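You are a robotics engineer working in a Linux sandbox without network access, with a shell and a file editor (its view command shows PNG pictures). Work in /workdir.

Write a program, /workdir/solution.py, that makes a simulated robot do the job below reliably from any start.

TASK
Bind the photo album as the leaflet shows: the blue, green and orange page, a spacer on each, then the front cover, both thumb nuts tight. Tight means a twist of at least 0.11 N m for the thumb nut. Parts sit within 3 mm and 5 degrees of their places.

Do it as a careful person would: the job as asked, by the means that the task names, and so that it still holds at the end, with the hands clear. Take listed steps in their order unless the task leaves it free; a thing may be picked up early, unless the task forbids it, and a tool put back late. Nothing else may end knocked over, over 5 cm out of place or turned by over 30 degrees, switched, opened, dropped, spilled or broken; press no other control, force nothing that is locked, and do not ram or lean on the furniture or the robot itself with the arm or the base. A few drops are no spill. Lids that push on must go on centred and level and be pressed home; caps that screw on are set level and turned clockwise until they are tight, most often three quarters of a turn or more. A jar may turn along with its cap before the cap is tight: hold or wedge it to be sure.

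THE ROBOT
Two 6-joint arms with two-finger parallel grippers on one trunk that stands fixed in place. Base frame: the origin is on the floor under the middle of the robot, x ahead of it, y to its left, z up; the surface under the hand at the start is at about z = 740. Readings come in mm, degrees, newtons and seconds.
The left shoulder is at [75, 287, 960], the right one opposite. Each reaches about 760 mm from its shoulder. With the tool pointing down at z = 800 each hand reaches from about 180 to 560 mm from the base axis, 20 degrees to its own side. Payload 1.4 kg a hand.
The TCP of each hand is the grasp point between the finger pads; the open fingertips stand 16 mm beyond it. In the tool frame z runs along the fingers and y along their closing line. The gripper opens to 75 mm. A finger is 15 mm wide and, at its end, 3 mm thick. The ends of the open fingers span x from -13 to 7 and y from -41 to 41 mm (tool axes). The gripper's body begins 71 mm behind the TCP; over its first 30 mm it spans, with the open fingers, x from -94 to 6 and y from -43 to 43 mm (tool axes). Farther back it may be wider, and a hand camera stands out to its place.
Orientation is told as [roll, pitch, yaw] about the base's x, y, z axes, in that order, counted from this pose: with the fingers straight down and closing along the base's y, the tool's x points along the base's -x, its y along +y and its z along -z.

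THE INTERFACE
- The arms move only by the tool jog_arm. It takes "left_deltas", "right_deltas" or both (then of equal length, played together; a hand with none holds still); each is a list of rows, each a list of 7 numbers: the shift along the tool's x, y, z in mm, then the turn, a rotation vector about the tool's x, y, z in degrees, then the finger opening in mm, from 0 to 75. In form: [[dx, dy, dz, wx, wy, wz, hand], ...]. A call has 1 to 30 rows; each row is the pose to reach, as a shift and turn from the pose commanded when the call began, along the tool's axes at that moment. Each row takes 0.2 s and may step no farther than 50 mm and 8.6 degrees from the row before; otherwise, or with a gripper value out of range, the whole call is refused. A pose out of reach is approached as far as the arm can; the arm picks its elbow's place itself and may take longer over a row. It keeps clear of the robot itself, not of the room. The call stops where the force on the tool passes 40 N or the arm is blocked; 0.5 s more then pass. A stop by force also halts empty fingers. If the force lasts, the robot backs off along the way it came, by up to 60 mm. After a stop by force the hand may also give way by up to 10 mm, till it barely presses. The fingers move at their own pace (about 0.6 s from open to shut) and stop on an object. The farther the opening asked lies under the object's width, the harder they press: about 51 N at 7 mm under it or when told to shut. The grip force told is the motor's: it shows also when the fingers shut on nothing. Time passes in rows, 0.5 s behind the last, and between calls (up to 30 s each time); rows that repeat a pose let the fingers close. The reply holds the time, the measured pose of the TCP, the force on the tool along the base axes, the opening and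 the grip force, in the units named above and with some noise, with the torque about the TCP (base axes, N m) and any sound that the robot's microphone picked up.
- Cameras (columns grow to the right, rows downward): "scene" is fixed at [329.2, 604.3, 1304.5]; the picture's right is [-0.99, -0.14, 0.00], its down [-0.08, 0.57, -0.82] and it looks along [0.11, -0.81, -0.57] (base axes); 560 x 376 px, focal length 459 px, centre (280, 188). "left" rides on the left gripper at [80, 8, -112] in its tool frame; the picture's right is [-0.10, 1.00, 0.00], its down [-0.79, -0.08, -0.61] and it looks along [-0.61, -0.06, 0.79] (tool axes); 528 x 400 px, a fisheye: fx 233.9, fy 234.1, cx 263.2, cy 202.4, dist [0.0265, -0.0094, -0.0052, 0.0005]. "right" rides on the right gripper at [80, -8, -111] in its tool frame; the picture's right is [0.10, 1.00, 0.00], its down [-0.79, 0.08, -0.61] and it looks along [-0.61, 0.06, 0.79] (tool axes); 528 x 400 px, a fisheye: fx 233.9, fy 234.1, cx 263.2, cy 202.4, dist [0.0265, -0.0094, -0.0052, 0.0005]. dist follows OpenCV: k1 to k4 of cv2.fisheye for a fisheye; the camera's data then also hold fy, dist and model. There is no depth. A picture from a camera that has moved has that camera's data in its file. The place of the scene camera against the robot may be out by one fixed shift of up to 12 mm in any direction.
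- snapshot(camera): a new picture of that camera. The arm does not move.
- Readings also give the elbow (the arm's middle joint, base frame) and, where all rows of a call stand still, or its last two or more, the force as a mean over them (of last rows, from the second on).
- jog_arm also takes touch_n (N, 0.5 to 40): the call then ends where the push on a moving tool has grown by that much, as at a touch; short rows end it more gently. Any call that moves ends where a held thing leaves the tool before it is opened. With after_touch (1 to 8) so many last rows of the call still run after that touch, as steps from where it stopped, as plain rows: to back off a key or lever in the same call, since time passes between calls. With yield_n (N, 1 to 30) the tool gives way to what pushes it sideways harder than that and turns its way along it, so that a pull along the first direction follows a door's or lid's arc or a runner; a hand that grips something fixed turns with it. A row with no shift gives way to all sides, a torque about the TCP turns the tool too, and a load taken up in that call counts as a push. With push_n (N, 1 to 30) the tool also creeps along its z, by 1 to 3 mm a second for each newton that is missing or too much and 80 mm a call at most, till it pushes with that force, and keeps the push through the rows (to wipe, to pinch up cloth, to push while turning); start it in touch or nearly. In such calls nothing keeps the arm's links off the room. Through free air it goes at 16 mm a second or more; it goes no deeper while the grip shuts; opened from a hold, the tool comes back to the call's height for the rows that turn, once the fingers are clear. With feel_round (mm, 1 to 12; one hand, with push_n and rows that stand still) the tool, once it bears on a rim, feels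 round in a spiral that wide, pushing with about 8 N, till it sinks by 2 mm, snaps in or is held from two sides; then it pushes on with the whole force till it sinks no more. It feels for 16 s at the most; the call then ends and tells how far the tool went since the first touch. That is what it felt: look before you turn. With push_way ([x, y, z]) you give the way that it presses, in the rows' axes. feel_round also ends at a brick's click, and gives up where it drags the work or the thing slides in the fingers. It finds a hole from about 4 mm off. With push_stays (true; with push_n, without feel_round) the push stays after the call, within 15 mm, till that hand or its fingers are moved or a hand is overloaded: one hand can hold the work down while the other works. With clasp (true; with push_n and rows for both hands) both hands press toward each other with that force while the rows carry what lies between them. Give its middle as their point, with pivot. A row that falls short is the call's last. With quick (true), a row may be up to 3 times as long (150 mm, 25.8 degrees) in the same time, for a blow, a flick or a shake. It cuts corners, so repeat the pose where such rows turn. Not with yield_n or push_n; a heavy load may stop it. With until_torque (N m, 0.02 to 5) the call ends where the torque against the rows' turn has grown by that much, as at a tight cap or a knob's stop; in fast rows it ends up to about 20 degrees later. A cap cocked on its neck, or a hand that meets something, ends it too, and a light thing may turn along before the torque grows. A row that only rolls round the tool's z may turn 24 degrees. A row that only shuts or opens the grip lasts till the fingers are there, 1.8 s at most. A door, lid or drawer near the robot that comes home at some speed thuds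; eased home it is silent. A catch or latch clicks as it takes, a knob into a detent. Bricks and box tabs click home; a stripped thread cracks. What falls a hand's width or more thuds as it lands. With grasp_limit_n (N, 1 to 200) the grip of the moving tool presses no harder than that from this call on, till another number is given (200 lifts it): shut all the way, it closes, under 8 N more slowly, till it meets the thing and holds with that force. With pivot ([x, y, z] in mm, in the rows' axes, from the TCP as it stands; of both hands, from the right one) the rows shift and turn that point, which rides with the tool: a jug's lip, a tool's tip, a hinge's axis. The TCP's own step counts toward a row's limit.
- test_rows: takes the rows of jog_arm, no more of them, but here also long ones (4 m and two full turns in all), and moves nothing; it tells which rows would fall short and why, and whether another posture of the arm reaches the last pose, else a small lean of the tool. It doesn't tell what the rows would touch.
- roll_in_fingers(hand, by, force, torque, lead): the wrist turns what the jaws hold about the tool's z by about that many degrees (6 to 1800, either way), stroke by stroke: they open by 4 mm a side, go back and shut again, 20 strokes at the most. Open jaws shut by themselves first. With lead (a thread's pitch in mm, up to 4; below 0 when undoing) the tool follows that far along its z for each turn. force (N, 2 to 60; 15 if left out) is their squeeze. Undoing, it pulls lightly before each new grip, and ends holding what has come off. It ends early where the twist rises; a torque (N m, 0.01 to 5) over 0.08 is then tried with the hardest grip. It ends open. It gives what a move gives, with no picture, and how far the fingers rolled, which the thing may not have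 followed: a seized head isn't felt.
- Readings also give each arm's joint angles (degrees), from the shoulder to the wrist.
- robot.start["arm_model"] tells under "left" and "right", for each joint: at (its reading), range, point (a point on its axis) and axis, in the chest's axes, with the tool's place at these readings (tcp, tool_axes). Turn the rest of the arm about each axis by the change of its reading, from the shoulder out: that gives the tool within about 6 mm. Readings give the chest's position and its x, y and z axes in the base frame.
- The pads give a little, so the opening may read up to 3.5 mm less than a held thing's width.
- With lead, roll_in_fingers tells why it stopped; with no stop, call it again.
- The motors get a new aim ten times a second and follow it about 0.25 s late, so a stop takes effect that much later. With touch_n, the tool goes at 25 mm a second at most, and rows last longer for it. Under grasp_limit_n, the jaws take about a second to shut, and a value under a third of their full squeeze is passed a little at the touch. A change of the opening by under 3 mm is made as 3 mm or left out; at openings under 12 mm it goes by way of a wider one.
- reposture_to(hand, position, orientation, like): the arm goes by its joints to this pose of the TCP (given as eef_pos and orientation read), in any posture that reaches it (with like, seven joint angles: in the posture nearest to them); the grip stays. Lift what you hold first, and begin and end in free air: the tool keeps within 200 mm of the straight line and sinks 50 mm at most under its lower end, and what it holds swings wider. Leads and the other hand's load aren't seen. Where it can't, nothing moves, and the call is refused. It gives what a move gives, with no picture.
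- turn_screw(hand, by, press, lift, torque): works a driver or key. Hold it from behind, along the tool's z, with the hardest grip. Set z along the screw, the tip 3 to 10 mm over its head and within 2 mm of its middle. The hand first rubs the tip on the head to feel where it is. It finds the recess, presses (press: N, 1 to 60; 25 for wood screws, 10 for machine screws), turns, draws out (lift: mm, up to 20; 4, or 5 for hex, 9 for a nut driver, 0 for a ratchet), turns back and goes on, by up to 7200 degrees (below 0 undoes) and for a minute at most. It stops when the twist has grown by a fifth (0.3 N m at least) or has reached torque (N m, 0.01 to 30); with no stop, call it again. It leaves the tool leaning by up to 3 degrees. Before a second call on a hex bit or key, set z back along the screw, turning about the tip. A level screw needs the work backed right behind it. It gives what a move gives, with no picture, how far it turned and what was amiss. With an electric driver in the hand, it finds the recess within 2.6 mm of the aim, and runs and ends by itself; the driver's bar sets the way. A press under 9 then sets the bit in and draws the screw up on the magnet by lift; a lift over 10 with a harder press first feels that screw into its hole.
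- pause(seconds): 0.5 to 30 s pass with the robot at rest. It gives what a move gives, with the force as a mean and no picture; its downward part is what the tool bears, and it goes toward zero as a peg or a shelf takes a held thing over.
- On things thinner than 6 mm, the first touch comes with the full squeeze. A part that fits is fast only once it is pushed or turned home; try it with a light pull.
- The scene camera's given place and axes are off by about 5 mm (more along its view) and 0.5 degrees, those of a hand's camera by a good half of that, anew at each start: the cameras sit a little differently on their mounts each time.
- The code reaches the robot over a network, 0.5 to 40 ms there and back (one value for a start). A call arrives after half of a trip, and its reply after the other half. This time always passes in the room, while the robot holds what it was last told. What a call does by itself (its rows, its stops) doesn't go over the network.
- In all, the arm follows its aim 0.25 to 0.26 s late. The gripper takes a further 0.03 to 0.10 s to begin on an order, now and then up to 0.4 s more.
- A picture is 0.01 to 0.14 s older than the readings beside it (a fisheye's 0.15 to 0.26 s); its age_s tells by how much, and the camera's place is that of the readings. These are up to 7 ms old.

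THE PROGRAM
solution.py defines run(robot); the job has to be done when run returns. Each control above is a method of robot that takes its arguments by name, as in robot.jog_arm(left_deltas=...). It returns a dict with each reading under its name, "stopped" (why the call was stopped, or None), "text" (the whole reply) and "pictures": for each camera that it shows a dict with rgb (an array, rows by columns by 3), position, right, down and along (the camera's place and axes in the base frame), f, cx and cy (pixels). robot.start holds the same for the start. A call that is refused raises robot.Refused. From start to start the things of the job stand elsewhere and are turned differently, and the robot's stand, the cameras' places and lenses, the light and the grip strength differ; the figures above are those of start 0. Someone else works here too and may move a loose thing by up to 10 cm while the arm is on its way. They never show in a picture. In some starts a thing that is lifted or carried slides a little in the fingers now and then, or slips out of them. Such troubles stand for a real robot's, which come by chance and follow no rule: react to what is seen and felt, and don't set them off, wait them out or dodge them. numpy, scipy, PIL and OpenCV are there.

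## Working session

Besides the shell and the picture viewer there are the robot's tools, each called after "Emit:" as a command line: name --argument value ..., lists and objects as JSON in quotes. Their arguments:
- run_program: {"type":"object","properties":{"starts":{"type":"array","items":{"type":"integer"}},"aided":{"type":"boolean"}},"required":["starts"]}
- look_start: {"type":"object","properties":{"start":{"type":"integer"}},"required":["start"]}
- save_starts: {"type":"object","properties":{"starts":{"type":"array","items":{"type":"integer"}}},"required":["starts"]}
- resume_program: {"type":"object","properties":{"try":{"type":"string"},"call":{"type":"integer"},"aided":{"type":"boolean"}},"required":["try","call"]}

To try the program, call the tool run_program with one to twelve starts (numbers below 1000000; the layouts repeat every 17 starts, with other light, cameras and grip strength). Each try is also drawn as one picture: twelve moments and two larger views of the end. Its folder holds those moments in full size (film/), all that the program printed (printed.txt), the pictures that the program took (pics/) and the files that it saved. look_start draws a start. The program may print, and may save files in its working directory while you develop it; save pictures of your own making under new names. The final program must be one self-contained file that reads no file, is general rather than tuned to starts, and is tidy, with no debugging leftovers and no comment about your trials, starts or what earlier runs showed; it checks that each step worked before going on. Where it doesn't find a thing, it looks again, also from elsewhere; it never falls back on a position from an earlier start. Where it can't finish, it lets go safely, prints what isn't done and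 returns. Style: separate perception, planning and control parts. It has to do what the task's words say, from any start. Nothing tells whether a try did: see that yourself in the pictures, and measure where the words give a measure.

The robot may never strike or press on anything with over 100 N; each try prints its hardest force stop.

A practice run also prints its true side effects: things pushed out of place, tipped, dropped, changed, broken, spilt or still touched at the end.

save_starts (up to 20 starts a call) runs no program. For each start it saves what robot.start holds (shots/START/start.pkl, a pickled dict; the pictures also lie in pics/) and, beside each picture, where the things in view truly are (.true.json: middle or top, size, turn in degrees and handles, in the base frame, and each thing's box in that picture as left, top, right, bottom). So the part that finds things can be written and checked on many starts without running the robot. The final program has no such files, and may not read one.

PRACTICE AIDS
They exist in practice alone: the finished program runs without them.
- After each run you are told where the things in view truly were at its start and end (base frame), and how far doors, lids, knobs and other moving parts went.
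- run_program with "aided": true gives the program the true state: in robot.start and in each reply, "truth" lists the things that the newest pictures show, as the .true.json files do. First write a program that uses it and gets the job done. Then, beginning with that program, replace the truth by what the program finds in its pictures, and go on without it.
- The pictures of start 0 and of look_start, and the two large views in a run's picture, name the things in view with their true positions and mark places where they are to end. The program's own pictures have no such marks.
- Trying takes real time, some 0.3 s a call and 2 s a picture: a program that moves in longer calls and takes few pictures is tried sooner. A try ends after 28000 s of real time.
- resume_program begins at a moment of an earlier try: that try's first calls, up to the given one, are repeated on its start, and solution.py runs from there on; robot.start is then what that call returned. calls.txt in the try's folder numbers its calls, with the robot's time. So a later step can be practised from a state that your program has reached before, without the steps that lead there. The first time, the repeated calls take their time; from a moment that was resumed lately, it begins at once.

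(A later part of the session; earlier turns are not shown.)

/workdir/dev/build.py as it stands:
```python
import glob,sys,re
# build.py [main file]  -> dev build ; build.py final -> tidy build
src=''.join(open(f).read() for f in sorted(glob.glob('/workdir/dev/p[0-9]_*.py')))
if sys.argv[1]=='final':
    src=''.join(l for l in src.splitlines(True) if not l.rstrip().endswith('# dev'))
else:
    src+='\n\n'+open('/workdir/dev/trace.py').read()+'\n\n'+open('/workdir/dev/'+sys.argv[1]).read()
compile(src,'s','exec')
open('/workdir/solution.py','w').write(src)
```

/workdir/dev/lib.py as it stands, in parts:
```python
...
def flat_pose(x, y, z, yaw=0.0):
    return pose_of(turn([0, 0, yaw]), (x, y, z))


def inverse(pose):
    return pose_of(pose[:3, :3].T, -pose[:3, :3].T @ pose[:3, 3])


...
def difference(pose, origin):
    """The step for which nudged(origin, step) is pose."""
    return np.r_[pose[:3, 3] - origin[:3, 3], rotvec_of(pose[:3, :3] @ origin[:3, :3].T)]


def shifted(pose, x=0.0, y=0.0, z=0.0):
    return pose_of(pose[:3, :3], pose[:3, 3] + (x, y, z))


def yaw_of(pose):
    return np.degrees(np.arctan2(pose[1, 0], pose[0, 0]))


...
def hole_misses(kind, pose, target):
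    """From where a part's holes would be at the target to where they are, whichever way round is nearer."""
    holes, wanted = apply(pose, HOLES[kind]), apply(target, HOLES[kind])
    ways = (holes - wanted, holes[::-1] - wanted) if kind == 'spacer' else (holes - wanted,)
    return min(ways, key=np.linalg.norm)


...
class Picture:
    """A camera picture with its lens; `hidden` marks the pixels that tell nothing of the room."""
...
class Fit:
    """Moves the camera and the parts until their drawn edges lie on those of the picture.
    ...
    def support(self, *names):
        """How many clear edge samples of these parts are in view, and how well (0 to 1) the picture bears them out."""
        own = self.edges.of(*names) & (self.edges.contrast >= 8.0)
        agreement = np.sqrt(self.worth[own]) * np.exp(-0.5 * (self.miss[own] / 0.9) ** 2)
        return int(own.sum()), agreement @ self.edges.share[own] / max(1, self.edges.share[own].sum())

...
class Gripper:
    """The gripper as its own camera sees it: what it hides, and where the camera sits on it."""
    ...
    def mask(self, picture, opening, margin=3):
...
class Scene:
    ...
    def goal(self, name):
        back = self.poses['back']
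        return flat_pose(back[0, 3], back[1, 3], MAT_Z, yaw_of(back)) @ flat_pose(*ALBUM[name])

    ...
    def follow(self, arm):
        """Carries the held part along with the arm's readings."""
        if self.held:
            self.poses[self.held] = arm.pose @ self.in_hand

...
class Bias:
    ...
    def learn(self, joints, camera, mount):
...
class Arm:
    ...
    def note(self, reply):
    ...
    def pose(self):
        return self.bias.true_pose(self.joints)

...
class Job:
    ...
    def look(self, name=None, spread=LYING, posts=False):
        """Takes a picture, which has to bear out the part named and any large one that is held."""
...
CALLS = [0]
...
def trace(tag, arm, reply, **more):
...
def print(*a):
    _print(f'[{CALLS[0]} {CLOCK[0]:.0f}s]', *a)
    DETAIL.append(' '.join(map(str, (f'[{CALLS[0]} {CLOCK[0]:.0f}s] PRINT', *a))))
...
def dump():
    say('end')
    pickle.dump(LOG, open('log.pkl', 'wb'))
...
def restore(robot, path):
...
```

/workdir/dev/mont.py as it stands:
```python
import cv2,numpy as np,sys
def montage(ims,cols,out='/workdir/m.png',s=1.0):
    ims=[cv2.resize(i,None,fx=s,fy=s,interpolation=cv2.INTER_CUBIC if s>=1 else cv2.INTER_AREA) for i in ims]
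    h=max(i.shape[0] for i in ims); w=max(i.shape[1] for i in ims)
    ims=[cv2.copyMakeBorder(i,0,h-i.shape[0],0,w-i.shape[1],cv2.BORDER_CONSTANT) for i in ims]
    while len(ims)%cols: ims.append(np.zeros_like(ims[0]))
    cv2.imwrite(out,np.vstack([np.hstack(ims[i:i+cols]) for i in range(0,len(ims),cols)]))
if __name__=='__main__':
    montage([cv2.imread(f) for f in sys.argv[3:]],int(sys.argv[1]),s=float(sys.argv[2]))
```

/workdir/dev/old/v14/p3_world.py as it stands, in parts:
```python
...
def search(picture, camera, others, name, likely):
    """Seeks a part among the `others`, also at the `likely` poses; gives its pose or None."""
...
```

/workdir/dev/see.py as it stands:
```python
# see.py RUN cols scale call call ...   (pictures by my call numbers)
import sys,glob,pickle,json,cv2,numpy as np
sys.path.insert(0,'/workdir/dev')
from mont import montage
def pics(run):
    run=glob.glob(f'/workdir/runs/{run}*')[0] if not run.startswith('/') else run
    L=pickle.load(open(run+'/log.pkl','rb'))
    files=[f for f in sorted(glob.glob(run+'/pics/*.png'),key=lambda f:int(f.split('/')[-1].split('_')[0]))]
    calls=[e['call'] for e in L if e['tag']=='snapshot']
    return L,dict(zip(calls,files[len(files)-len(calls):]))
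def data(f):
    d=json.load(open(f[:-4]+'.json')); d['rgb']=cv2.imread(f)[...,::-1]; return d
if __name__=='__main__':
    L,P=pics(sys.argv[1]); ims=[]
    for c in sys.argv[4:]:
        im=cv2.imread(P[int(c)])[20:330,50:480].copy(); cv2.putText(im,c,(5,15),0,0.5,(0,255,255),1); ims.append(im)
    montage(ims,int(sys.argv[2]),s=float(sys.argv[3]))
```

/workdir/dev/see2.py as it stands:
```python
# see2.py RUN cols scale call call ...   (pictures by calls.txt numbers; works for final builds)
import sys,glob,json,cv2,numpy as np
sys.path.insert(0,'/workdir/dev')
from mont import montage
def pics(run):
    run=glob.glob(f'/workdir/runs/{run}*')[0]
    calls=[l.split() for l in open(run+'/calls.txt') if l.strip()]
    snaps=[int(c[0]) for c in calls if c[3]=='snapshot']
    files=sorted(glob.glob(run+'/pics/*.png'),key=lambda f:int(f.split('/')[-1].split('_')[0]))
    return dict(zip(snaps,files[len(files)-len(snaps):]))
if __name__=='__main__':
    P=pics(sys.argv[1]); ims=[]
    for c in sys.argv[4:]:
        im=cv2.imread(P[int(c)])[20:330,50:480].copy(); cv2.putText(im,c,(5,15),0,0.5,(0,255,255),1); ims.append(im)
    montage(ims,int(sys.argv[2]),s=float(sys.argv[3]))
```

View /workdir/m.png

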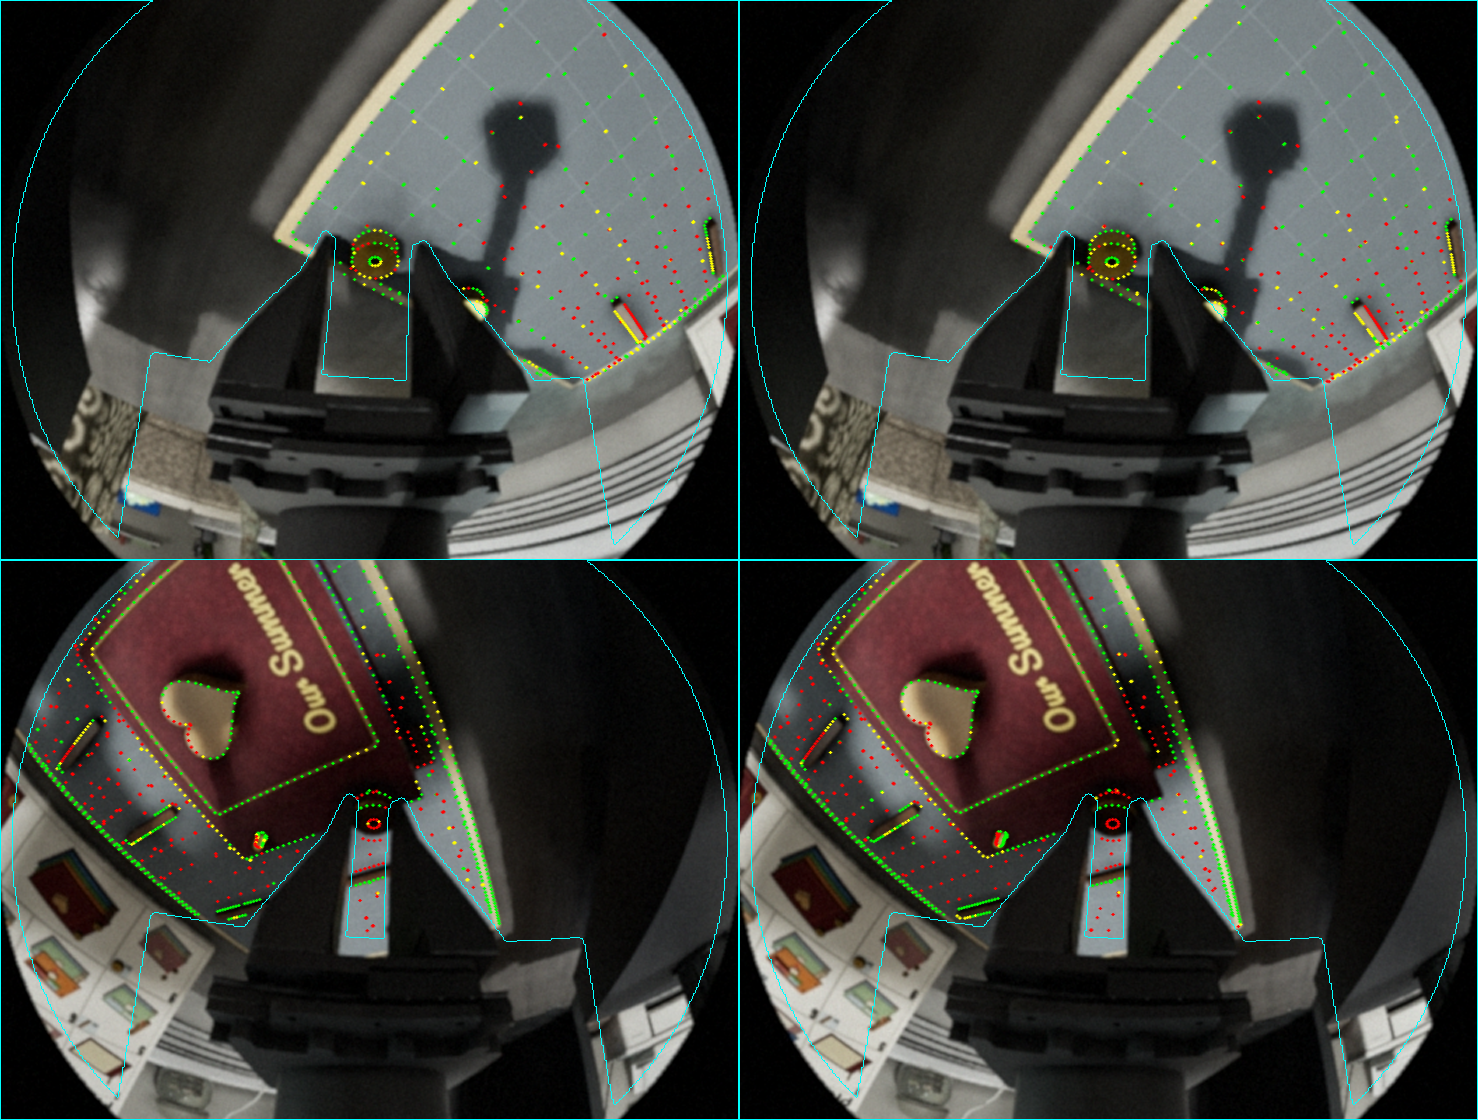

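```bash
cd /workdir/dev && grep -ln "feel_round" *.py old/*/* 2>/dev/null; cat x10.py; ls ../runs/024_start405/*.pkl; python - <<'E'
import pickle
L=pickle.load(open('/workdir/runs/024_start405/log.pkl','rb'))
e=[e for e in L if e['tag']=='jog' and e['call']==256][0]
print(e['reply']['text']); print([t for t in e['reply']['truth'] if 'nut' in t['name'] or 'back' in t['name']])
E
```

```text
def run(robot):
    job=Job(robot); arm=job.arms[1]
    job.arms[0].park()
    arm.move(pose_of(tool_rotation(0,0,0),(340,-220,870)))
    command=inverse(arm.chain.forward(arm.aim)); out=[]
    for y in range(-360,61,42):
        for z in (765,850,890):
            for lean in (0,14,28):
                for heading in (-70,-35,0,35,70):
                    xs=np.arange(350,120,-10)
                    steps=[command@pose_of(tool_rotation(0,-lean,heading),(x,y,z)) for x in xs]
                    rows=[[*map(float,np.r_[s[:3,3],rotvec_of(s)]),40.0] for s in steps]
                    try: text=robot.test_rows(right_deltas=rows)['text']
                    except Exception as e: text='EXC '+str(e)
                    out.append((y,z,lean,heading,text))
        pickle.dump(out,open('map.pkl','wb'))
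    _print(out[0],out[-1])
../runs/024_start405/log.pkl
../runs/024_start405/state0.pkl
../runs/024_start405/state109.pkl
../runs/024_start405/state11.pkl
../runs/024_start405/state138.pkl
../runs/024_start405/state162.pkl
../runs/024_start405/state198.pkl
../runs/024_start405/state22.pkl
../runs/024_start405/state243.pkl
../runs/024_start405/state263.pkl
../runs/024_start405/state317.pkl
../runs/024_start405/state342.pkl
../runs/024_start405/state392.pkl
../runs/024_start405/state405.pkl
../runs/024_start405/state51.pkl
../runs/024_start405/state84.pkl
t: 552.4
left_eef_pos: [271.5, 395.1, 965.1]
left_orientation: [0.9, -0.2, 20.1]
left_wrist_force: [0.0, -0.5, -0.6]
left_ft_torque: [-0.01, 0.02, 0.02]
left_opening: 40.0
left_grip_force: 0.0
left_joint angles: [-23.0, 0.8, 0.0, 107.2, 71.8, 90.9, -2.9]
left_elbow: [81.8, 308.8, 1224.2]
right_eef_pos: [277.1, 104.3, 823.2]
right_orientation: [-1.1, -9.8, 60.7]
right_wrist_force: [-1.1, -2.5, 3.5]
right_ft_torque: [-0.03, 0.02, 0.03]
right_opening: 17.4
right_grip_force: 52.1
right_joint angles: [62.1, 48.7, 0.0, 70.3, 51.2, 91.3, 1.5]
right_elbow: [162.2, -107.0, 1134.0]
right joints allow a turn about the tool's z of: [120.0, -120.0]
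chest position: [-0.1, -0.2, 960.0]
chest axes: [[1.0, 0.0, 0.0], [0.0, 1.0, 0.0], [0.0, 0.0, 1.0]]
[{'name': 'thumb nut', 'centre': [281.0, 92.0, 807.0], 'size': [20.0, 20.0, 12.0], 'yaw': 39.0, 'tilt': 1, 'foot_top_z': [801.0, 813.0]}, {'name': 'thumb nut', 'centre': [339.0, -265.0, 755.0], 'size': [20.0, 20.0, 12.0], 'yaw': -90.0, 'tilt': 0, 'foot_top_z': [749.0, 761.0]}, {'name': 'back cover', 'centre': [315.0, 29.0, 775.0], 'size': [150.0, 110.0, 52.0], 'yaw': -90.0, 'tilt': 0, 'foot_top_z': [749.0, 801.0]}]
```

```bash
cd /workdir/dev && cat > xlib3.py <<'E'
def tr(reply):
    return [(t['name'][:5],t['centre'],t['tilt'],t['foot_top_z']) for t in reply.get('truth',[]) if ('nut' in t['name'] and t['centre'][2]>770) or 'back' in t['name'] or 'front' in t['name']]
def revive(robot,call):
    job,steps=restore(robot,'/workdir/runs/024_start405/state243.pkl'); CALLS[0]=call
    arm=job.arm=job.arms[1]; scene=job.scene
    for a in job.arms: a.note(robot.start); a.aim=a.joints
    job.arms[0].parked=True; arm.grip=0.0; arm.sag=np.array([0.05,0.06,0.54,-0.36,-0.08,-0.04])
    L=pickle.load(open('/workdir/runs/024_start405/log.pkl','rb'))
    e=[e for e in L if e['tag']=='look' and e['call']==255][0]
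    arm.bias.learn(e['joints'],e['camera'],arm.gripper.mount)
    inh=inverse(e['camera']@inverse(arm.gripper.mount))@e['poses']['nut1']; inh[:3,3]=(1.0,0,19.0)
    scene.held='nut1'; scene.unsure.discard('nut1'); scene.in_hand=scene.as_gripped=inh; scene.follow(arm)
    way=flat_pose(0,0,0,yaw_of(inverse(scene.goal('nut1'))@scene.poses['nut1']))
    target=lambda h: shifted(scene.goal('nut1')@way,z=h)
    return job,steps,arm,scene,target
def raw(arm,rows,**k):
    reply=arm.robot.jog_arm(**{arm.side+'_deltas':rows},**k); arm.note(reply); trace('jog',arm,reply,rows=len(rows)); return reply
def brief(reply):
    return ' | '.join(l for l in reply['text'].split('\n') if not l.startswith(('left_','chest','right_joint','right_elbow','right joints')))
E
cat xlib3.py > x11.py; cat >> x11.py <<'E'
def run(robot):
    job,steps,arm,scene,target=revive(robot,238)
    def show(tag):
        job.look(); r=robot.pause(seconds=0.5); CALLS[0]+=1
        print(tag,hole_misses('nut',scene.poses['nut1'],target(8)).ravel().round(2),r['right_wrist_force'],tr(r))
    show('start')
    r=raw(arm,[[0,0,0,0,0,0,0]]*2,push_n=8,feel_round=3,push_way=[float(x) for x in arm.pose[:3,:3].T@(0,0,-1)])
    print(brief(r)); show('felt')
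    r=raw(arm,[[0,0,0,0,0,0,0]]*2); print(brief(r)); show('still')
    dump()
E
python build.py x11.py
```

```text
(no output)
```

Emit:
resume_program --try "023_start405" --call 238 --aided true

```text
start 405: the program ran to its end; ended at 539 s after 8 calls; force stops 0; side effects: album nut is still touched; picture: runs/025_start405/film.png
truly, at the start (base frame, mm): album page middle [462.0, 30.0, 762.0], turned -90.0 degrees; album spacer middle [314.0, -105.0, 753.0], turned -90.0 degrees; album page middle [462.0, 235.0, 762.0], turned -90.0 degrees; album spacer middle [314.0, -155.0, 753.0], turned -90.0 degrees; album page middle [312.0, 235.0, 762.0], turned -90.0 degrees; album spacer middle [314.0, -205.0, 753.0], turned -90.0 degrees; front cover middle [473.0, -173.0, 763.0], turned 65.0 degrees; thumb nut middle [279.0, -265.0, 755.0], turned -90.0 degrees; thumb nut middle [339.0, -265.0, 755.0], turned -90.0 degrees; back cover middle [314.0, 30.0, 775.0], turned -90.0 degrees; photo album project board middle [384.0, 20.0, 748.0], turned -90.0 degrees; photo album leaflet middle [671.0, 47.0, 873.0], turned -90.0 degrees
truly, at the end (base frame, mm): album page middle [315.0, 31.0, 759.0], turned -90.0 degrees; album spacer middle [316.0, 94.0, 760.0], turned -90.0 degrees; album page middle [315.0, 30.0, 770.0], turned -90.0 degrees; album spacer middle [315.0, 94.0, 772.0], turned -90.0 degrees; album page middle [315.0, 31.0, 782.0], turned -90.0 degrees; album spacer middle [315.0, 94.0, 784.0], turned -90.0 degrees; front cover middle [315.0, 30.0, 795.0], turned -90.0 degrees; thumb nut middle [282.0, 95.0, 803.0], turned 38.0 degrees; thumb nut middle [339.0, -265.0, 755.0], turned -90.0 degrees; back cover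 middle [314.0, 31.0, 775.0], turned -90.0 degrees; photo album project board middle [384.0, 20.0, 748.0], turned -90.0 degrees; photo album leaflet middle [671.0, 47.0, 873.0], turned -90.0 degrees
[240 0s] start [0.27 1.34 0.75] [-1.5, -1.1, 1.3] [('front', [315.0, 30.0, 795.0], 0, [787.0, 804.0]), ('thumb', [282.0, 95.0, 804.0], 0, [797.0, 810.0]), ('back ', [314.0, 30.0, 775.0], 0, [749.0, 801.0])]
[241 535s] t: 535.2 | right_eef_pos: [275.0, 105.7, 822.0] | right_orientation: [-0.2, -10.3, 61.3] | right_wrist_force: [-1.5, -2.5, 7.6] | right_mean force: [-1.31, -1.16, 8.07] | right_ft_torque: [0.12, -0.06, 0.0] | right_opening: 17.4 | right_grip_force: 53.3 | the right tool went since the first touch: [0.1, 0.2, -0.4]
[243 535s] felt [0.39 1.51 0.24] [-0.9, -2.8, 8.7] [('front', [315.0, 30.0, 795.0], 0, [787.0, 804.0]), ('thumb', [282.0, 95.0, 803.0], 0, [797.0, 809.0]), ('back ', [314.0, 31.0, 775.0], 0, [749.0, 801.0])]
[244 538s] t: 537.5 | right_eef_pos: [275.1, 105.7, 822.1] | right_orientation: [-0.2, -10.4, 61.3] | right_wrist_force: [-0.9, -2.3, 8.3] | right_mean force: [-0.97, -2.38, 8.17] | right_ft_torque: [0.02, -0.03, 0.04] | right_opening: 17.4 | right_grip_force: 52.7
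[246 538s] still [0.42 1.35 0.37] [-0.8, -3.4, 8.6] [('front', [315.0, 30.0, 795.0], 0, [787.0, 804.0]), ('thumb', [282.0, 95.0, 803.0], 0, [797.0, 809.0]), ('back ', [314.0, 31.0, 775.0], 0, [749.0, 801.0])]
```

```bash
cd /workdir/dev && export OMP_NUM_THREADS=1 OPENBLAS_NUM_THREADS=1 && cat > t78.py <<'E'
from load import *
import see,glob,multiprocessing as mp
def one(run):
    try: L,P=see.pics(run)
    except Exception: return []
    out=[]; first=None; lastcall=None
    for e in L:
        if e['tag']!='look': continue
        if not (e['held'] and 'nut' in e['held']): first=None; continue
        if e['call']==lastcall or e['call'] not in P: continue
        lastcall=e['call']; n=e['held']
        pic=Picture(see.data(P[e['call']])); Gripper(e['mount']).mask(pic,e['opening'])
        start=e['before'][n]
        f=Fit(pic,e['camera'],{**{k:v for k,v in e['poses'].items() if k!='camera'},n:start},{n:np.array([0.3,0.3,4,.01,.01,.01])},Fit.MEDIUM,[n])
        if first is None: first=[]; out.append((run[-12:],n,e['call'],first))
        first.append((round(difference(f.poses[n],start)[2],1),round(f.support(n)[1],2)))
    return out
if __name__=='__main__':
    cv2.setNumThreads(0)
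    runs=sorted(glob.glob('/workdir/runs/02[124]_*')+glob.glob('/workdir/runs/01[89]_*'))
    with mp.Pool(2) as p:
        for r in p.map(one,runs,1):
            for o in r: _=sys.stdout.write(f"{o[0]} {o[1]} {o[2]} "+' '.join(f'{a}({b:.1f})' for a,b in o[3][:7])+'\n')
E
python t78.py
```

```text
018_start173 nut1 234 0.4(0.5)
018_start173 nut1 249 -0.4(0.7) -0.5(0.7) -0.5(0.7) -0.3(0.7)
018_start173 nut2 320 0.5(0.6)
018_start173 nut2 337 -0.8(0.6) -0.8(0.7) -0.8(0.7) -0.7(0.7) -1.7(0.7)
018_start178 nut1 229 0.0(0.6)
018_start178 nut1 244 -0.2(0.7) -0.2(0.7) -0.4(0.7) -0.1(0.8)
018_start178 nut2 319 -0.1(0.7)
018_start178 nut2 336 -0.0(0.8) 0.1(0.7) -0.1(0.7) -0.0(0.7) 0.0(0.7)
018_start179 nut1 232 -0.4(0.7)
018_start179 nut1 247 -0.2(0.7) -0.3(0.6) -0.3(0.7)
018_start179 nut2 316 -0.5(0.8)
018_start179 nut2 333 -0.6(0.6) -0.6(0.7) -0.6(0.7) -0.5(0.7)
018_start181 nut1 221 -0.3(0.7) -0.6(0.7) -0.5(0.7) -0.5(0.7) -0.6(0.7) -0.4(0.7) -0.5(0.7)
018_start181 nut2 314 0.4(0.6) 0.2(0.6) 0.1(0.6) 0.1(0.6) 0.2(0.6) -0.1(0.6) 0.4(0.7)
018_start184 nut1 228 0.4(0.5) 0.5(0.5) 0.1(0.5)
018_start184 nut2 299 0.2(0.6) -0.9(0.5) -0.1(0.6) -0.1(0.6) 0.6(0.5)
018_start186 nut1 222 1.1(0.5) 1.5(0.5) 1.6(0.4) 1.4(0.5) 0.2(0.5)
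018_start186 nut2 307 0.2(0.6) -1.0(0.5) -0.2(0.6) 0.1(0.5) -1.0(0.6) 0.0(0.6)
019_start105 nut1 312 -0.3(0.8) -0.4(0.8) -0.4(0.8) -0.4(0.8) -0.3(0.8) -0.3(0.8) -0.2(0.8)
019_start170 nut1 310 -0.1(0.7) -0.2(0.7) -0.2(0.7) -0.6(0.7)
019_start174 nut1 277 1.3(0.6) 0.0(0.6) 0.8(0.6) 0.6(0.6) 0.6(0.6) -0.4(0.5) -0.1(0.6)
019_start174 nut1 322 0.1(0.7) -0.0(0.6) -0.2(0.7) 0.1(0.7) -0.1(0.7) -0.1(0.7) -0.1(0.7)
019_start174 nut2 413 -0.0(0.7) -0.1(0.6) -0.1(0.7) -0.1(0.6) -0.1(0.6) -0.2(0.6) -0.1(0.6)
019_start174 nut2 453 2.1(0.3) -1.1(0.7) -1.4(0.7) -1.5(0.6) -1.5(0.6) -1.3(0.6) -1.2(0.6)
019_start177 nut1 290 1.1(0.7)
019_start177 nut1 305 0.6(0.7) 0.5(0.7) 0.5(0.7) 0.7(0.6)
019_start177 nut2 391 0.2(0.5) 0.5(0.6) 0.3(0.6) 0.1(0.6) 0.8(0.5)
021_start204 nut1 234 -1.2(0.5) -0.9(0.5) -1.0(0.6) -0.8(0.5)
021_start204 nut2 322 -0.5(0.4) -0.6(0.5) -0.6(0.4) -0.7(0.5)
021_start205 nut1 237 0.5(0.6) 0.6(0.6) 0.2(0.6)
021_start205 nut2 328 0.7(0.5) 0.5(0.5) 0.4(0.5) 0.7(0.5) 0.5(0.5) 0.6(0.5) 0.5(0.5)
021_start205 nut2 407 -0.8(0.3) -1.5(0.3) 0.6(0.3) -1.6(0.3) 0.5(0.4) -1.4(0.3) -1.4(0.3)
021_start206 nut1 245 1.6(0.5) 1.9(0.5) 1.4(0.5)
021_start206 nut2 312 0.7(0.7) -0.5(0.5) -0.3(0.6) -0.0(0.6)
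021_start207 nut1 283 -0.0(0.7)
021_start207 nut1 298 -0.4(0.7) -0.4(0.7) -0.2(0.7)
021_start207 nut2 371 -0.1(0.7)
021_start207 nut2 392 -0.4(0.7) -0.4(0.7) -0.4(0.6) 0.2(0.7)
021_start210 nut1 249 0.2(0.7) -0.0(0.7) -0.2(0.6)
021_start210 nut2 335 -0.9(0.7)
021_start210 nut2 352 1.2(0.4) 0.5(0.4) 0.0(0.5) 0.7(0.5) 0.2(0.6)
021_start211 nut1 282 0.4(0.7)
021_start211 nut1 299 -0.1(0.6) -0.5(0.6) -0.2(0.7) -0.2(0.6)
021_start211 nut2 388 -0.8(0.6) -0.8(0.6) -0.6(0.7)
021_start212 nut1 282 0.6(0.7) 0.9(0.6) 0.7(0.6) 0.5(0.6) 0.5(0.7)
021_start212 nut2 355 -0.2(0.7)
021_start212 nut2 370 0.3(0.5) 0.7(0.5) 0.3(0.5) 0.5(0.6) 0.1(0.5) 0.5(0.5) -0.2(0.6)
021_start218 nut1 297 0.8(0.5) 1.4(0.3) 1.0(0.4)
021_start218 nut2 381 -0.1(0.7) -0.7(0.6) -0.6(0.6) -0.4(0.6)
021_start220 nut1 275 0.2(0.5) -2.3(0.5) -2.3(0.4) -2.3(0.5) -2.3(0.4) -2.3(0.4)
022_start300 nut1 218 -0.0(0.7) -0.2(0.6) -0.4(0.6) -0.3(0.7)
022_start300 nut2 294 0.0(0.7) -0.5(0.6) -0.4(0.7) -0.2(0.6)
022_start301 nut1 232 -0.1(0.7) -0.2(0.7) -0.2(0.6)
022_start301 nut2 308 -0.1(0.7)
022_start301 nut2 322 0.1(0.8) 0.1(0.8) 0.1(0.8) 0.0(0.8)
022_start302 nut1 198 0.1(0.7) -0.4(0.7) -0.0(0.6)
022_start302 nut2 269 -0.2(0.7)
022_start302 nut2 284 0.8(0.6) 0.5(0.6) 0.7(0.7)
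022_start303 nut1 239 -0.1(0.6) 0.5(0.4) 0.7(0.4) -0.4(0.5)
022_start303 nut2 320 -0.0(0.6) -0.4(0.6) -0.6(0.7) -0.0(0.6) -0.5(0.6) 0.2(0.6) -0.5(0.6)
022_start304 nut1 240 -0.0(0.8)
022_start304 nut1 255 0.3(0.7) 0.2(0.6) 0.4(0.6) 0.1(0.6) -0.1(0.6)
022_start304 nut2 329 0.4(0.9)
022_start304 nut2 344 0.4(0.5) 0.2(0.4) -0.0(0.4) 0.8(0.3) 0.5(0.5)
022_start305 nut1 205 0.3(0.6) -0.8(0.5) 0.4(0.5)
022_start305 nut2 276 0.1(0.7) -0.3(0.6) -0.1(0.6) -0.0(0.6) 0.1(0.7) -0.3(0.6) -0.2(0.6)
022_start306 nut1 215 0.5(0.6) -0.1(0.6) -0.1(0.6) -0.0(0.7) -0.0(0.7) -0.1(0.7) 0.2(0.6)
022_start306 nut2 292 -0.1(0.7) -0.4(0.7) -0.4(0.6) -0.5(0.6)
022_start307 nut1 197 0.4(0.6) 0.1(0.6) -0.2(0.6) -0.2(0.6) -0.7(0.6)
022_start307 nut2 273 -0.0(0.8)
022_start307 nut2 288 -0.3(0.8) -0.3(0.8) -0.3(0.7) -0.3(0.7)
022_start308 nut1 207 0.8(0.6) 0.5(0.7) 0.5(0.6)
022_start308 nut2 280 0.4(0.6) 0.3(0.7) 0.3(0.6) 0.3(0.6) 0.3(0.7)
022_start309 nut1 247 0.1(0.6)
022_start309 nut1 262 -0.1(0.7) -0.1(0.7) -0.1(0.7)
022_start309 nut2 331 0.1(0.5)
022_start309 nut2 346 -0.4(0.6) -0.4(0.7) -0.3(0.7)
022_start310 nut1 200 0.1(0.6) -0.8(0.6) -0.7(0.6) -0.7(0.6)
022_start310 nut2 273 -0.0(0.6) -0.2(0.7) -0.1(0.7) -0.1(0.6)
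022_start311 nut1 220 0.5(0.6) 0.4(0.6) 0.6(0.6) 0.3(0.5) -0.3(0.5) -0.2(0.5) -0.1(0.5)
022_start311 nut2 298 -0.4(0.7) -0.3(0.7) -0.3(0.7) -0.4(0.6)
024_start405 nut1 253 -0.9(0.6) 0.1(0.3) -1.9(0.5) -1.3(0.5)
024_start405 nut2 330 -0.9(0.6) -1.0(0.6) -1.1(0.6) -0.9(0.6) -1.0(0.6)
```

```bash
cd /workdir/runs && python - <<'E'
import glob,re
for f in sorted(glob.glob('0*/detail.txt')):
    cur=None
    for l in open(f):
        m=re.search(r'===== put on (\w+)',l)
        if m: cur=m.group(1)
        if 'SLID' in l or 'left the tool' in l and 'STOP' in l: print(f[:12],cur,l.strip()[:90])
E
cd /workdir/dev; diff -r old/v23 . | grep -v "^Only" | head
```

```text
015_start170 orange [144 276s] STOP stopped in row 8 (left hand): the held thing left the tool; the commanded 
015_start176 blue [31 53s] STOP stopped in row 10 (left hand): the held thing left the tool; the commanded p
015_start179 spacer2 [121 240s] STOP stopped in row 8 (right hand): the held thing left the tool; the commanded
015_start181 orange [152 294s] STOP stopped in row 9 (left hand): the held thing left the tool; the commanded 
017_start19/ None [117 205s] STOP stopped in row 11 (right hand): the held thing left the tool; the commande
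017_start2/d None [65 100s] STOP stopped in row 6 (right hand): the held thing left the tool; the commanded 
017_start36/ None [67 105s] STOP stopped in row 7 (right hand): the held thing left the tool; the commanded 
021_start204 nut2 [329 735s] STOP stopped in row 6 (right hand): the held thing left the tool; the commanded
021_start210 blue [31 54s] STOP stopped in row 6 (left hand): the held thing left the tool; the commanded po
021_start212 orange [124 246s] STOP stopped in row 7 (left hand): the held thing left the tool; the commanded 
021_start218 nut2 [367 806s] STOP stopped in row 6 (right hand): the held thing left the tool; the commanded
021_start220 blue [31 51s] STOP stopped in row 9 (left hand): the held thing left the tool; the commanded po
```

```bash
cd /workdir/dev && export OMP_NUM_THREADS=1 OPENBLAS_NUM_THREADS=1 && cat > t79.py <<'E'
from load import *
import glob
rows=[]
for run in sorted(glob.glob('/workdir/runs/01[4-9]_*')+glob.glob('/workdir/runs/02[0-4]_*')):
    try: L=pickle.load(open(run+'/log.pkl','rb'))
    except Exception: continue
    prev=None
    for e in L:
        if e['tag']!='look': continue
        n=e.get('held')
        if n and n!=prev and n in e['poses'] and 'before' in e:
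            rows.append((run[-12:],n,e['call'],difference(e['poses'][n],e['before'][n])))
        prev=n
D=np.array([r[3] for r in rows if 'nut' not in r[1]]); sys.stdout.write(f'{len(D)} carries; sd {D.std(0)} mean {D.mean(0)}\n')
for r in rows:
    if np.linalg.norm(r[3][:3])>1.1 or np.linalg.norm(r[3][3:])>1.8: sys.stdout.write(f'{r}\n')
E
python t79.py
```

```text
383 carries; sd [0.19 0.07 0.2  0.15 0.23 0.16] mean [ 0.12 -0.   -0.1   0.01  0.11  0.03]
('014_start109', 'front', 372, array([ 0.46,  0.42, -0.59, -0.73,  2.04,  0.28]))
('014_start109', 'nut2', 760, array([ 1.44,  0.13, -0.  , -0.  ,  0.  ,  0.  ]))
('014_start109', 'nut2', 806, array([ 1.19, -0.01, -0.  , -0.  ,  0.  ,  0.  ]))
```

```bash
cd /workdir/runs && grep -n "===== put on nut2" -A45 021_start204/detail.txt | grep -v settled | cut -c1-200 | head -50; echo; grep "does not go on\|sticks on\|come down on" 0*/printed.txt 0*/detail.txt | grep -v "^02[35]" | sed 's/:.*Trying to/:/' | sort | uniq -c | grep "01[5-9]_\|02._" | grep detail
```

```text
382:[295 658s] ===== put on nut2
383-[295 658s] carry right 1.45 direct [446.39  -3.64 793.  ] 29.79 lean 14.0 heading 0.52 29.79
385-[298 668s]   look r cam [-0.1 -0.8  2.1  0.9 -0.5 -0. ] room 632 0.64 | nut2 [ 0.4 -0.3 -0.   0.  -0.   0. ] [51.    0.78  0.97  0.95] 
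386-[298 668s] grasp miss [ 4.51  0.15  2.66  1.05 -0.21  0.45]
388-[300 672s]   look r cam [ 0.   0.2  0.1 -0.  -0.1  0.1] room 607 0.66 | nut2 [ 0.2  0.1  0.   0.  -0.   0. ] [50.    0.8   0.98  0.95] 
389-[300 672s] grasp miss [ 1.61 -0.25  0.89 -0.24 -0.08  0.2 ]
391-[302 676s]   look r cam [ 0.1  0.  -0.2 -0.   0.1 -0.1] room 421 0.7 | nut2 [ 0.1 -0.  -0.  -0.  -0.  -0. ] [49.    0.82  0.98  0.93] 
392-[302 676s] grasp miss [-0.69 -0.57 -0.96  0.01  0.17 -0.02]
393-[303 678s] closed 18.9
394-[304 678s]   look r cam [-0.  -0.3 -0.   0.1  0.  -0. ] room 397 0.66
395-[305 680s] DROPPED nut2 [ 441.79 -362.26  793.34]
396-[307 682s] PRINT Trying to put on nut2: dropped on purpose
397:[310 686s] ===== put on nut2
398-[312 688s]   look r cam [-0.8  0.  -0.6  0.  -0.4  0. ] room 1007 0.68
399-[312 688s]   candidate nut2 [ 441.08 -362.59  749.  ] 0.52 0.0 [48.    0.71  0.96  0.91  0.99]
400-[312 688s]   candidate nut2 [ 428.32 -364.79  787.  ] 0.52 0.0 [49.    0.39  0.93  0.58  0.77]
401-[312 688s]   candidate nut2 [ 441.1  -362.65  749.  ] 0.52 0.0 [48.    0.71  0.96  0.92  0.99]
402-[312 688s]   candidate nut2 [ 441.08 -362.61  749.  ] 0.52 0.0 [48.    0.71  0.96  0.91  0.99]
403-[312 688s]   candidate nut2 [ 441.08 -362.61  749.  ] 0.52 0.0 [48.    0.71  0.96  0.91  0.99]
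404-[312 688s]   candidate nut2 [ 441.12 -362.61  749.  ] 0.52 0.0 [48.    0.7   0.96  0.92  0.99]
405-[312 688s]   candidate nut2 [ 649.38 -334.43  740.  ] 0.52 0.0 [45.    0.25  0.95  0.79  0.75]
406-[312 688s]   candidate nut2 [ 584.29 -346.    787.  ] 0.52 0.0 [45.    0.31  0.95  0.81  0.67]
407-[312 688s]   candidate nut2 [ 649.42 -334.42  740.  ] 0.52 0.0 [44.    0.16  0.95  0.78  0.87]
408-[312 688s]   candidate nut2 [ 571.83 -399.27  740.  ] 0.52 0.0 [50.    0.16  0.96  0.75  0.97]
409-[312 688s]   candidate nut2 [ 525.88 -396.22  787.  ] 0.52 0.0 [49.    0.2   0.95  0.78  0.86]
410-[312 688s]   candidate nut2 [ 571.84 -398.39  740.  ] 0.52 0.0 [50.    0.17  0.95  0.73  0.92]
411-[312 688s]   candidate nut2 [382.8 -60.2 787. ] 0.52 0.0 [38.    0.36  0.9   0.43  0.93]
412-[312 688s] found nut2 [ 441.1  -362.65  749.  ] 0.52 0.0 moved [ -0.89   0.07 -44.33   0.19   0.2   -0.05]
413-[312 688s] carry right 2.28 direct [446.39  -3.64 793.  ] 89.79 lean 14.0 heading -59.48 29.79
415-[314 702s]   look r cam [ 0.5  0.8  0.5 -0.1  0.4  0. ] room 293 0.75 | nut2 [-0.1  0.2 -0.   0.   0.  -0. ] [50.    0.69  0.98  0.94] 
416-[314 702s] grasp miss [-0.94  0.71 -0.68 -0.18  0.61  0.2 ]
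418-[316 706s]   look r cam [ 0.1 -0.1 -0.2 -0.   0.  -0. ] room 248 0.68 | nut2 [ 0.3  0.  -0.  -0.   0.   0. ] [49.    0.77  0.99  0.95] 
419-[316 706s] grasp miss [-0.19 -0.35  0.21 -0.04  0.18 -0.14]
420-[317 708s] closed 18.2
421-[318 708s]   look r cam [-0.1 -0.3 -0.  -0.  -0.  -0. ] room 239 0.67
423-[322 719s]   look r cam [-0.2 -0.9 -0.6 -0.7  0.1  0. ] room 753 0.72 | back [-0.1  0.1 -0.  -0.  -0.   0.1] [24.    0.56  0.96  0.71] UNSEEN | nut2 [-0.3 -0.1 -0.   0.  -0.   0. ] [28.    0.41  0
425-[324 724s]   look r cam [-0.3 -0.2  0.   0.2 -0.1  0.1] room 773 0.72 | nut2 [-0.3 -0.3 -0.   0.  -0.  -0. ] [28.    0.42  0.98  0.54] 
426-[324 724s] holes [-0.31 -0.32  6.03] slid [ 0.  0.  0.  0. -0.  0.]
427-[326 727s]   look r cam [ 0.4  0.1  0.9 -0.2  0.2 -0. ] room 769 0.72 | nut2 [-0.3 -0.2 -0.   0.  -0.  -0. ] [28.    0.41  0.98  0.55] 
428-[326 727s] in [-0.35 -0.26  5.97]
429-[328 733s]   look r cam [ 0.2 -0.3 -0.   0.  -0.1 -0.1] room 773 0.71 | nut2 [-0.4 -0.2 -0.   0.  -0.  -0. ] [28.    0.46  0.98  0.55] 
430-[328 733s] in after wiggle [-0.21  0.09  5.92]
431-[329 735s] STOP stopped in row 6 (right hand): the held thing left the tool; the commanded pose is now the measured one [443.52  -5.83 841.03]
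432-[329 735s] PRINT Trying to put on nut2: the right arm stopped in row 6 (right hand): the held thing left the tool; the commanded pose is now the measured one
433:[332 738s] ===== put on nut2
434-[335 746s]   look l cam [ 0.1  0.3  1.4 -0.3 -0.6  0.3] room 1028 0.69
435-[335 746s]   candidate nut2 [446.4   -3.66 794.69] -0.21 0.0 [31.    0.68  0.98  0.75  0.58]
436-[335 746s]   candidate nut2 [446.36  -3.65 796.24] -0.21 0.0 [29.    0.66  0.98  0.82  0.62]
437-[335 746s]   candidate nut2 [446.4   -3.65 802.97] -0.21 0.0 [28.    0.47  0.97  0.66  0.63]
438-[335 746s] found nut2 [446.36  -3.65 796.24] -0.21 0.0 moved [  2.44   2.01 -24.11  -0.27  -0.67 -90.03]

      5 019_start102/detail.txt: put on spacer1: the right hand has come down on something
      1 019_start105/detail.txt: put on nut2: the right hand has come down on something
      1 019_start174/detail.txt: put on nut1: nut1 does not go on
      2 021_start205/detail.txt: put on nut2: nut2 does not go on
      1 021_start205/detail.txt: put on nut2: the left hand has come down on something
```

```bash
cd /workdir/dev && cat > t76.py <<'E'
import see2,cv2,sys,numpy as np
from mont import montage
ims=[]
for run,cs in (('021_start204',(318,322,324,326,328,335)),('023_start405',(226,230,232,234,236,238)),('024_start405',(249,253,255,257,259,263))):
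    P=see2.pics(run)
    for c in cs:
        im=cv2.imread(P[c])[135:215,225:305].astype(np.float32)
        im=np.uint8(255*(im/255).clip(0,1)**0.5)
        im=cv2.resize(im,None,fx=3,fy=3,interpolation=cv2.INTER_CUBIC); cv2.putText(im,run[:3]+' '+str(c),(5,15),0,0.5,(0,255,255),1); ims.append(im)
montage(ims,6,s=1)
E
python t76.py; grep -B14 "left the tool" ../runs/021_start218/detail.txt | grep -v settled | cut -c1-160 | head -20; grep -A2 "\[32[2-9] " ../runs/021_start204/detail.txt | grep settled
```

```text
[356 781s] checkpoint
[356 781s] ===== put on nut2
[356 781s] carry right 1.84 direct [352.46  92.39 793.  ] 60.31 lean 14.0 heading 0.76 60.31
[359 792s]   look r cam [-1.1  1.5  2.5  1.3 -0.5  0.4] room 675 0.63 | nut2 [-0.1  0.3 -0.  -0.   0.  -0. ] [48.    0.82  0.96  0.93] 
[359 792s] grasp miss [ 0.94  1.05  3.23  0.62 -0.79  0.14]
[361 796s]   look r cam [ 0.1  0.2 -0.3 -0.5 -0.2 -0.2] room 450 0.65 | nut2 [ 0.4 -0.1 -0.  -0.  -0.  -0. ] [49.    0.85  0.96  0.94] 
[361 796s] grasp miss [-1.13 -1.62 -0.5  -0.49  0.13 -0.3 ]
[363 800s]   look r cam [-0.1  0.1  0.3  0.3  0.   0.1] room 452 0.63 | nut2 [ 0.4  0.  -0.   0.  -0.   0. ] [49.    0.84  0.96  0.94] 
[363 800s] grasp miss [-0.85  0.38  1.07  0.16 -0.04  0.06]
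[364 802s] closed 18.7
[365 802s]   look r cam [-0.1 -0.  -0.3  0.  -0.   0.1] room 409 0.62
[367 806s] STOP stopped in row 6 (right hand): the held thing left the tool; the commanded pose is now the measured one [ 348.85 -169.04  849.63]
[367 806s] SOUND heard: thud
[367 806s] PRINT Trying to put on nut2: the right arm stopped in row 6 (right hand): the held thing left the tool; the commanded pose is now the measured one
[323 724s]     settled [-0.04 -0.44  0.21  0.12  0.06  0.03] sag [-0.07  0.43 -0.36  0.25 -0.11 -0.4 ] [-0.5  0.4  1.2]
```

View /workdir/m.png

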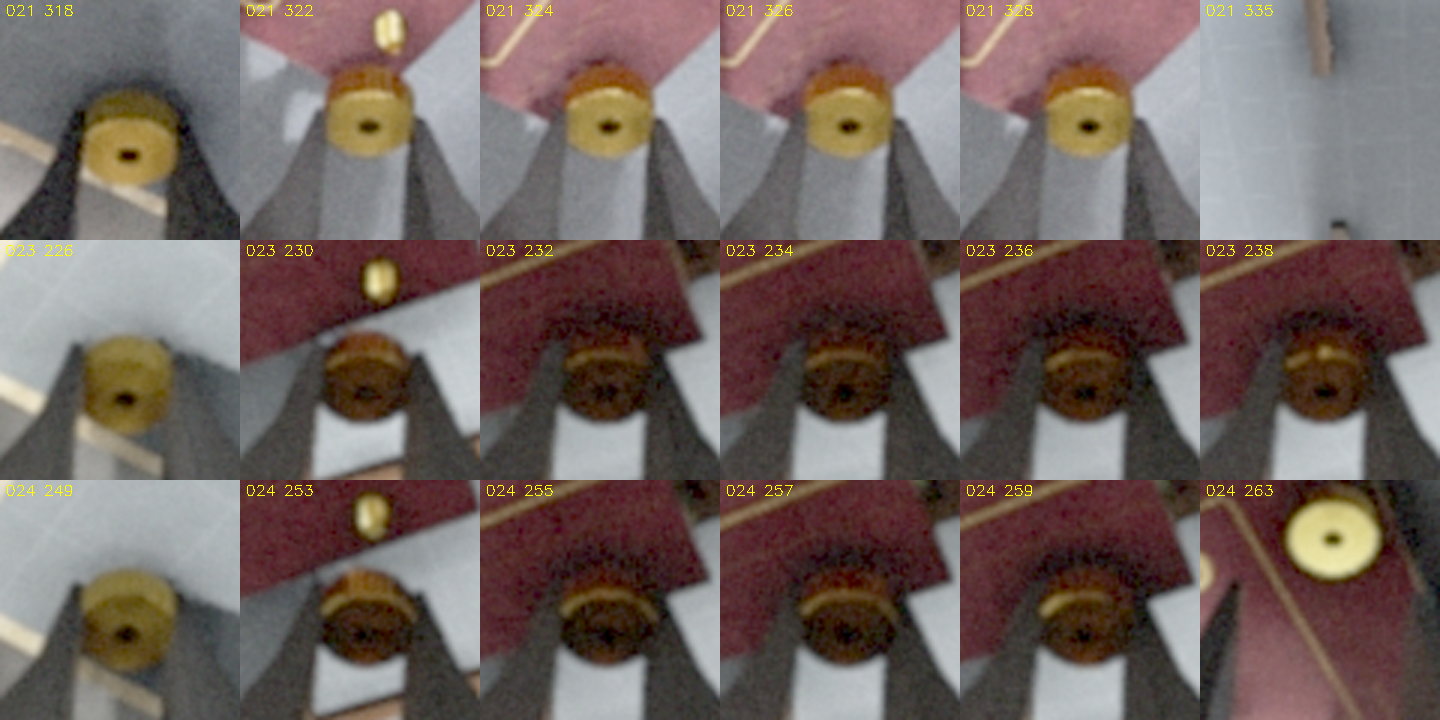

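```bash
cd /workdir/runs && python - <<'E'
import glob,re
import numpy as np
np.set_printoptions(precision=2,suppress=True)
out=[]
for f in sorted(glob.glob('02[0-4]_*/detail.txt')+glob.glob('01[6-9]_*/detail.txt')):
    cur=None
    for l in open(f):
        m=re.search(r'===== put on (\w+)',l)
        if m: cur=m.group(1); first=True
        if '===== tighten' in l: cur=None
        if cur and cur.startswith('nut'):
            m=re.search(r'carry (\w+) .* lean (\S+) heading \S+ (\S+)',l)
            if m: side,lean,h=m.group(1),float(m.group(2)),float(m.group(3))
            m=re.search(r'\] (holes|in after wiggle|in) \[([^\]]*)\]',l)
            if m:
                v=np.array([float(x) for x in m.group(2).split()]); c,s=np.cos(np.radians(h)),np.sin(np.radians(h))
                v=np.array([c*v[0]+s*v[1],-s*v[0]+c*v[1],v[2]])
                if m.group(1)=='holes': last=v
                elif m.group(1)=='in' and first: out.append([f[:12],cur,side,lean,h,last,v,None]); first=False
                elif m.group(1)!='in' and out[-1][7] is None: out[-1][7]=v
for side in('left','right'):
  for tag,sel in (('went on',lambda o:o[6][2]<-1),('stalled',lambda o:-1<=o[6][2]<3)):
    s=[o for o in out if sel(o) and o[2]==side]
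    if not s: continue
    H=np.array([o[5] for o in s]); I=np.array([o[6] for o in s]); W=np.array([o[7] for o in s if o[7] is not None and o[7][2]<-1]).reshape(-1,3)
    print(side,tag,len(s),'holes',H.mean(0),H.std(0),'in',I.mean(0),I.std(0),'wiggled on',len(W),W.mean(0) if len(W) else '',W.std(0) if len(W) else '')
for o in out:
    if o[6][2]>-1: print(*o)
E
```

```text
left went on 22 holes [-0.04 -0.01  2.81] [0.86 0.34 1.24] in [ 0.09  0.36 -3.12] [0.8  0.25 0.58] wiggled on 1 [-1.88  0.22 -2.03] [0. 0. 0.]
left stalled 8 holes [-0.05 -0.01  2.9 ] [0.36 0.4  0.56] in [-0.26  0.22  0.44] [0.78 0.55 0.24] wiggled on 4 [ 1.18  0.53 -3.1 ] [0.51 0.34 0.42]
right went on 19 holes [-0.04  0.1   2.97] [0.35 0.43 1.01] in [ 0.73  0.22 -2.63] [0.42 0.39 0.6 ] wiggled on 1 [ 1.46  0.14 -1.81] [0. 0. 0.]
right stalled 14 holes [ 0.01 -0.08  2.77] [0.39 0.31 0.89] in [ 0.1  -0.27  0.82] [0.45 0.41 0.53] wiggled on 9 [ 1.27  0.33 -2.75] [0.6  0.4  0.49]
018_start173 nut2 left 7.0 1.22 [-0.19  0.73  2.1 ] [-0.52  0.82  0.61] [ 1.75  0.23 -2.67]
018_start181 nut1 right 7.0 28.23 [ 0.05 -0.38  3.61] [-0.12 -1.2   0.37] [ 1.94 -0.3   0.44]
018_start181 nut2 right 14.0 57.99 [-0.47 -0.06  3.33] [ 0.08 -0.52  0.61] [ 2.88 -2.02  0.63]
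018_start186 nut2 right 14.0 57.54 [ 0.46 -0.23  3.67] [-0.13 -0.99  0.38] [ 1.38 -0.33 -3.28]
019_start105 nut1 left 7.0 0.96 [-0.56 -0.01  2.92] [-1.27  0.44  0.05] [ 0.76  0.8  -3.79]
019_start174 nut1 left 0.0 -2.86 [ 0.07 -0.19  3.2 ] [-0.84  1.31  0.04] [-0.75  0.82  0.16]
019_start174 nut2 right 14.0 27.19 [-0.1   0.65  2.04] [0.06 0.59 1.94] [2.5  0.54 1.99]
019_start177 nut2 left 0.0 0.44 [-0.55 -0.13  2.35] [-0.88 -0.04  0.6 ] [ 1.62  0.16 -3.03]
021_start204 nut1 right 7.0 29.81 [ 0.41 -0.45  1.76] [ 0.67 -0.16  0.26] [ 0.18  0.39 -2.17]
021_start204 nut2 right 14.0 29.79 [-0.43 -0.12  6.03] [-0.43 -0.05  5.97] [-0.14  0.18  5.92]
021_start205 nut2 left 14.0 0.18 [-0.14 -0.24  2.93] [ 0.17 -0.31  0.63] [ 2.07 -1.55  0.7 ]
021_start205 nut2 left 0.0 0.18 [0.29 0.52 3.85] [1.24 0.03 0.37] [ 2.53 -1.77  0.4 ]
021_start210 nut2 left 0.0 -2.58 [ 0.23 -0.3   3.47] [ 0.48 -0.29  0.66] [ 0.6   0.94 -2.89]
021_start212 nut2 left 0.0 2.28 [ 0.47 -0.51  2.41] [-0.49 -0.16  0.57] [-0.18 -0.12  0.6 ]
022_start303 nut2 right 14.0 60.35 [-0.43  0.27  1.38] [ 0.31 -0.27  0.42] [ 0.77 -1.83  0.43]
022_start305 nut2 right 14.0 57.14 [ 0.93 -0.35  4.  ] [-0.66 -0.23  0.56] [ 0.79 -0.14 -3.1 ]
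022_start306 nut1 right 7.0 30.27 [-0.13 -0.54  3.82] [ 1.08 -0.34  1.53] [ 2.5  -0.15  1.8 ]
022_start307 nut1 right 14.0 60.21 [ 0.02 -0.19  2.5 ] [-0.25 -0.19  1.2 ] [ 1.67  0.21 -2.52]
022_start310 nut1 right 0.0 26.88 [0.35 0.25 3.32] [0.45 0.09 0.49] [ 1.42  0.72 -2.99]
022_start311 nut1 right 7.0 28.87 [-0.28 -0.04  1.17] [-0.23 -0.07  1.2 ] [ 0.97  1.04 -2.4 ]
022_start311 nut2 right 14.0 28.83 [-0.05 -0.13  3.  ] [-0.02 -0.14  0.51] [ 1.27  0.15 -3.11]
024_start405 nut1 right 7.0 60.73 [-0.12  0.19  2.8 ] [ 0.57 -0.16  1.56] [ 2.53  0.44 -1.87]
024_start405 nut2 right 14.0 60.7 [-0.49 -0.1   2.44] [-0.38 -0.22  0.38] [ 1.23  0.54 -3.31]
```

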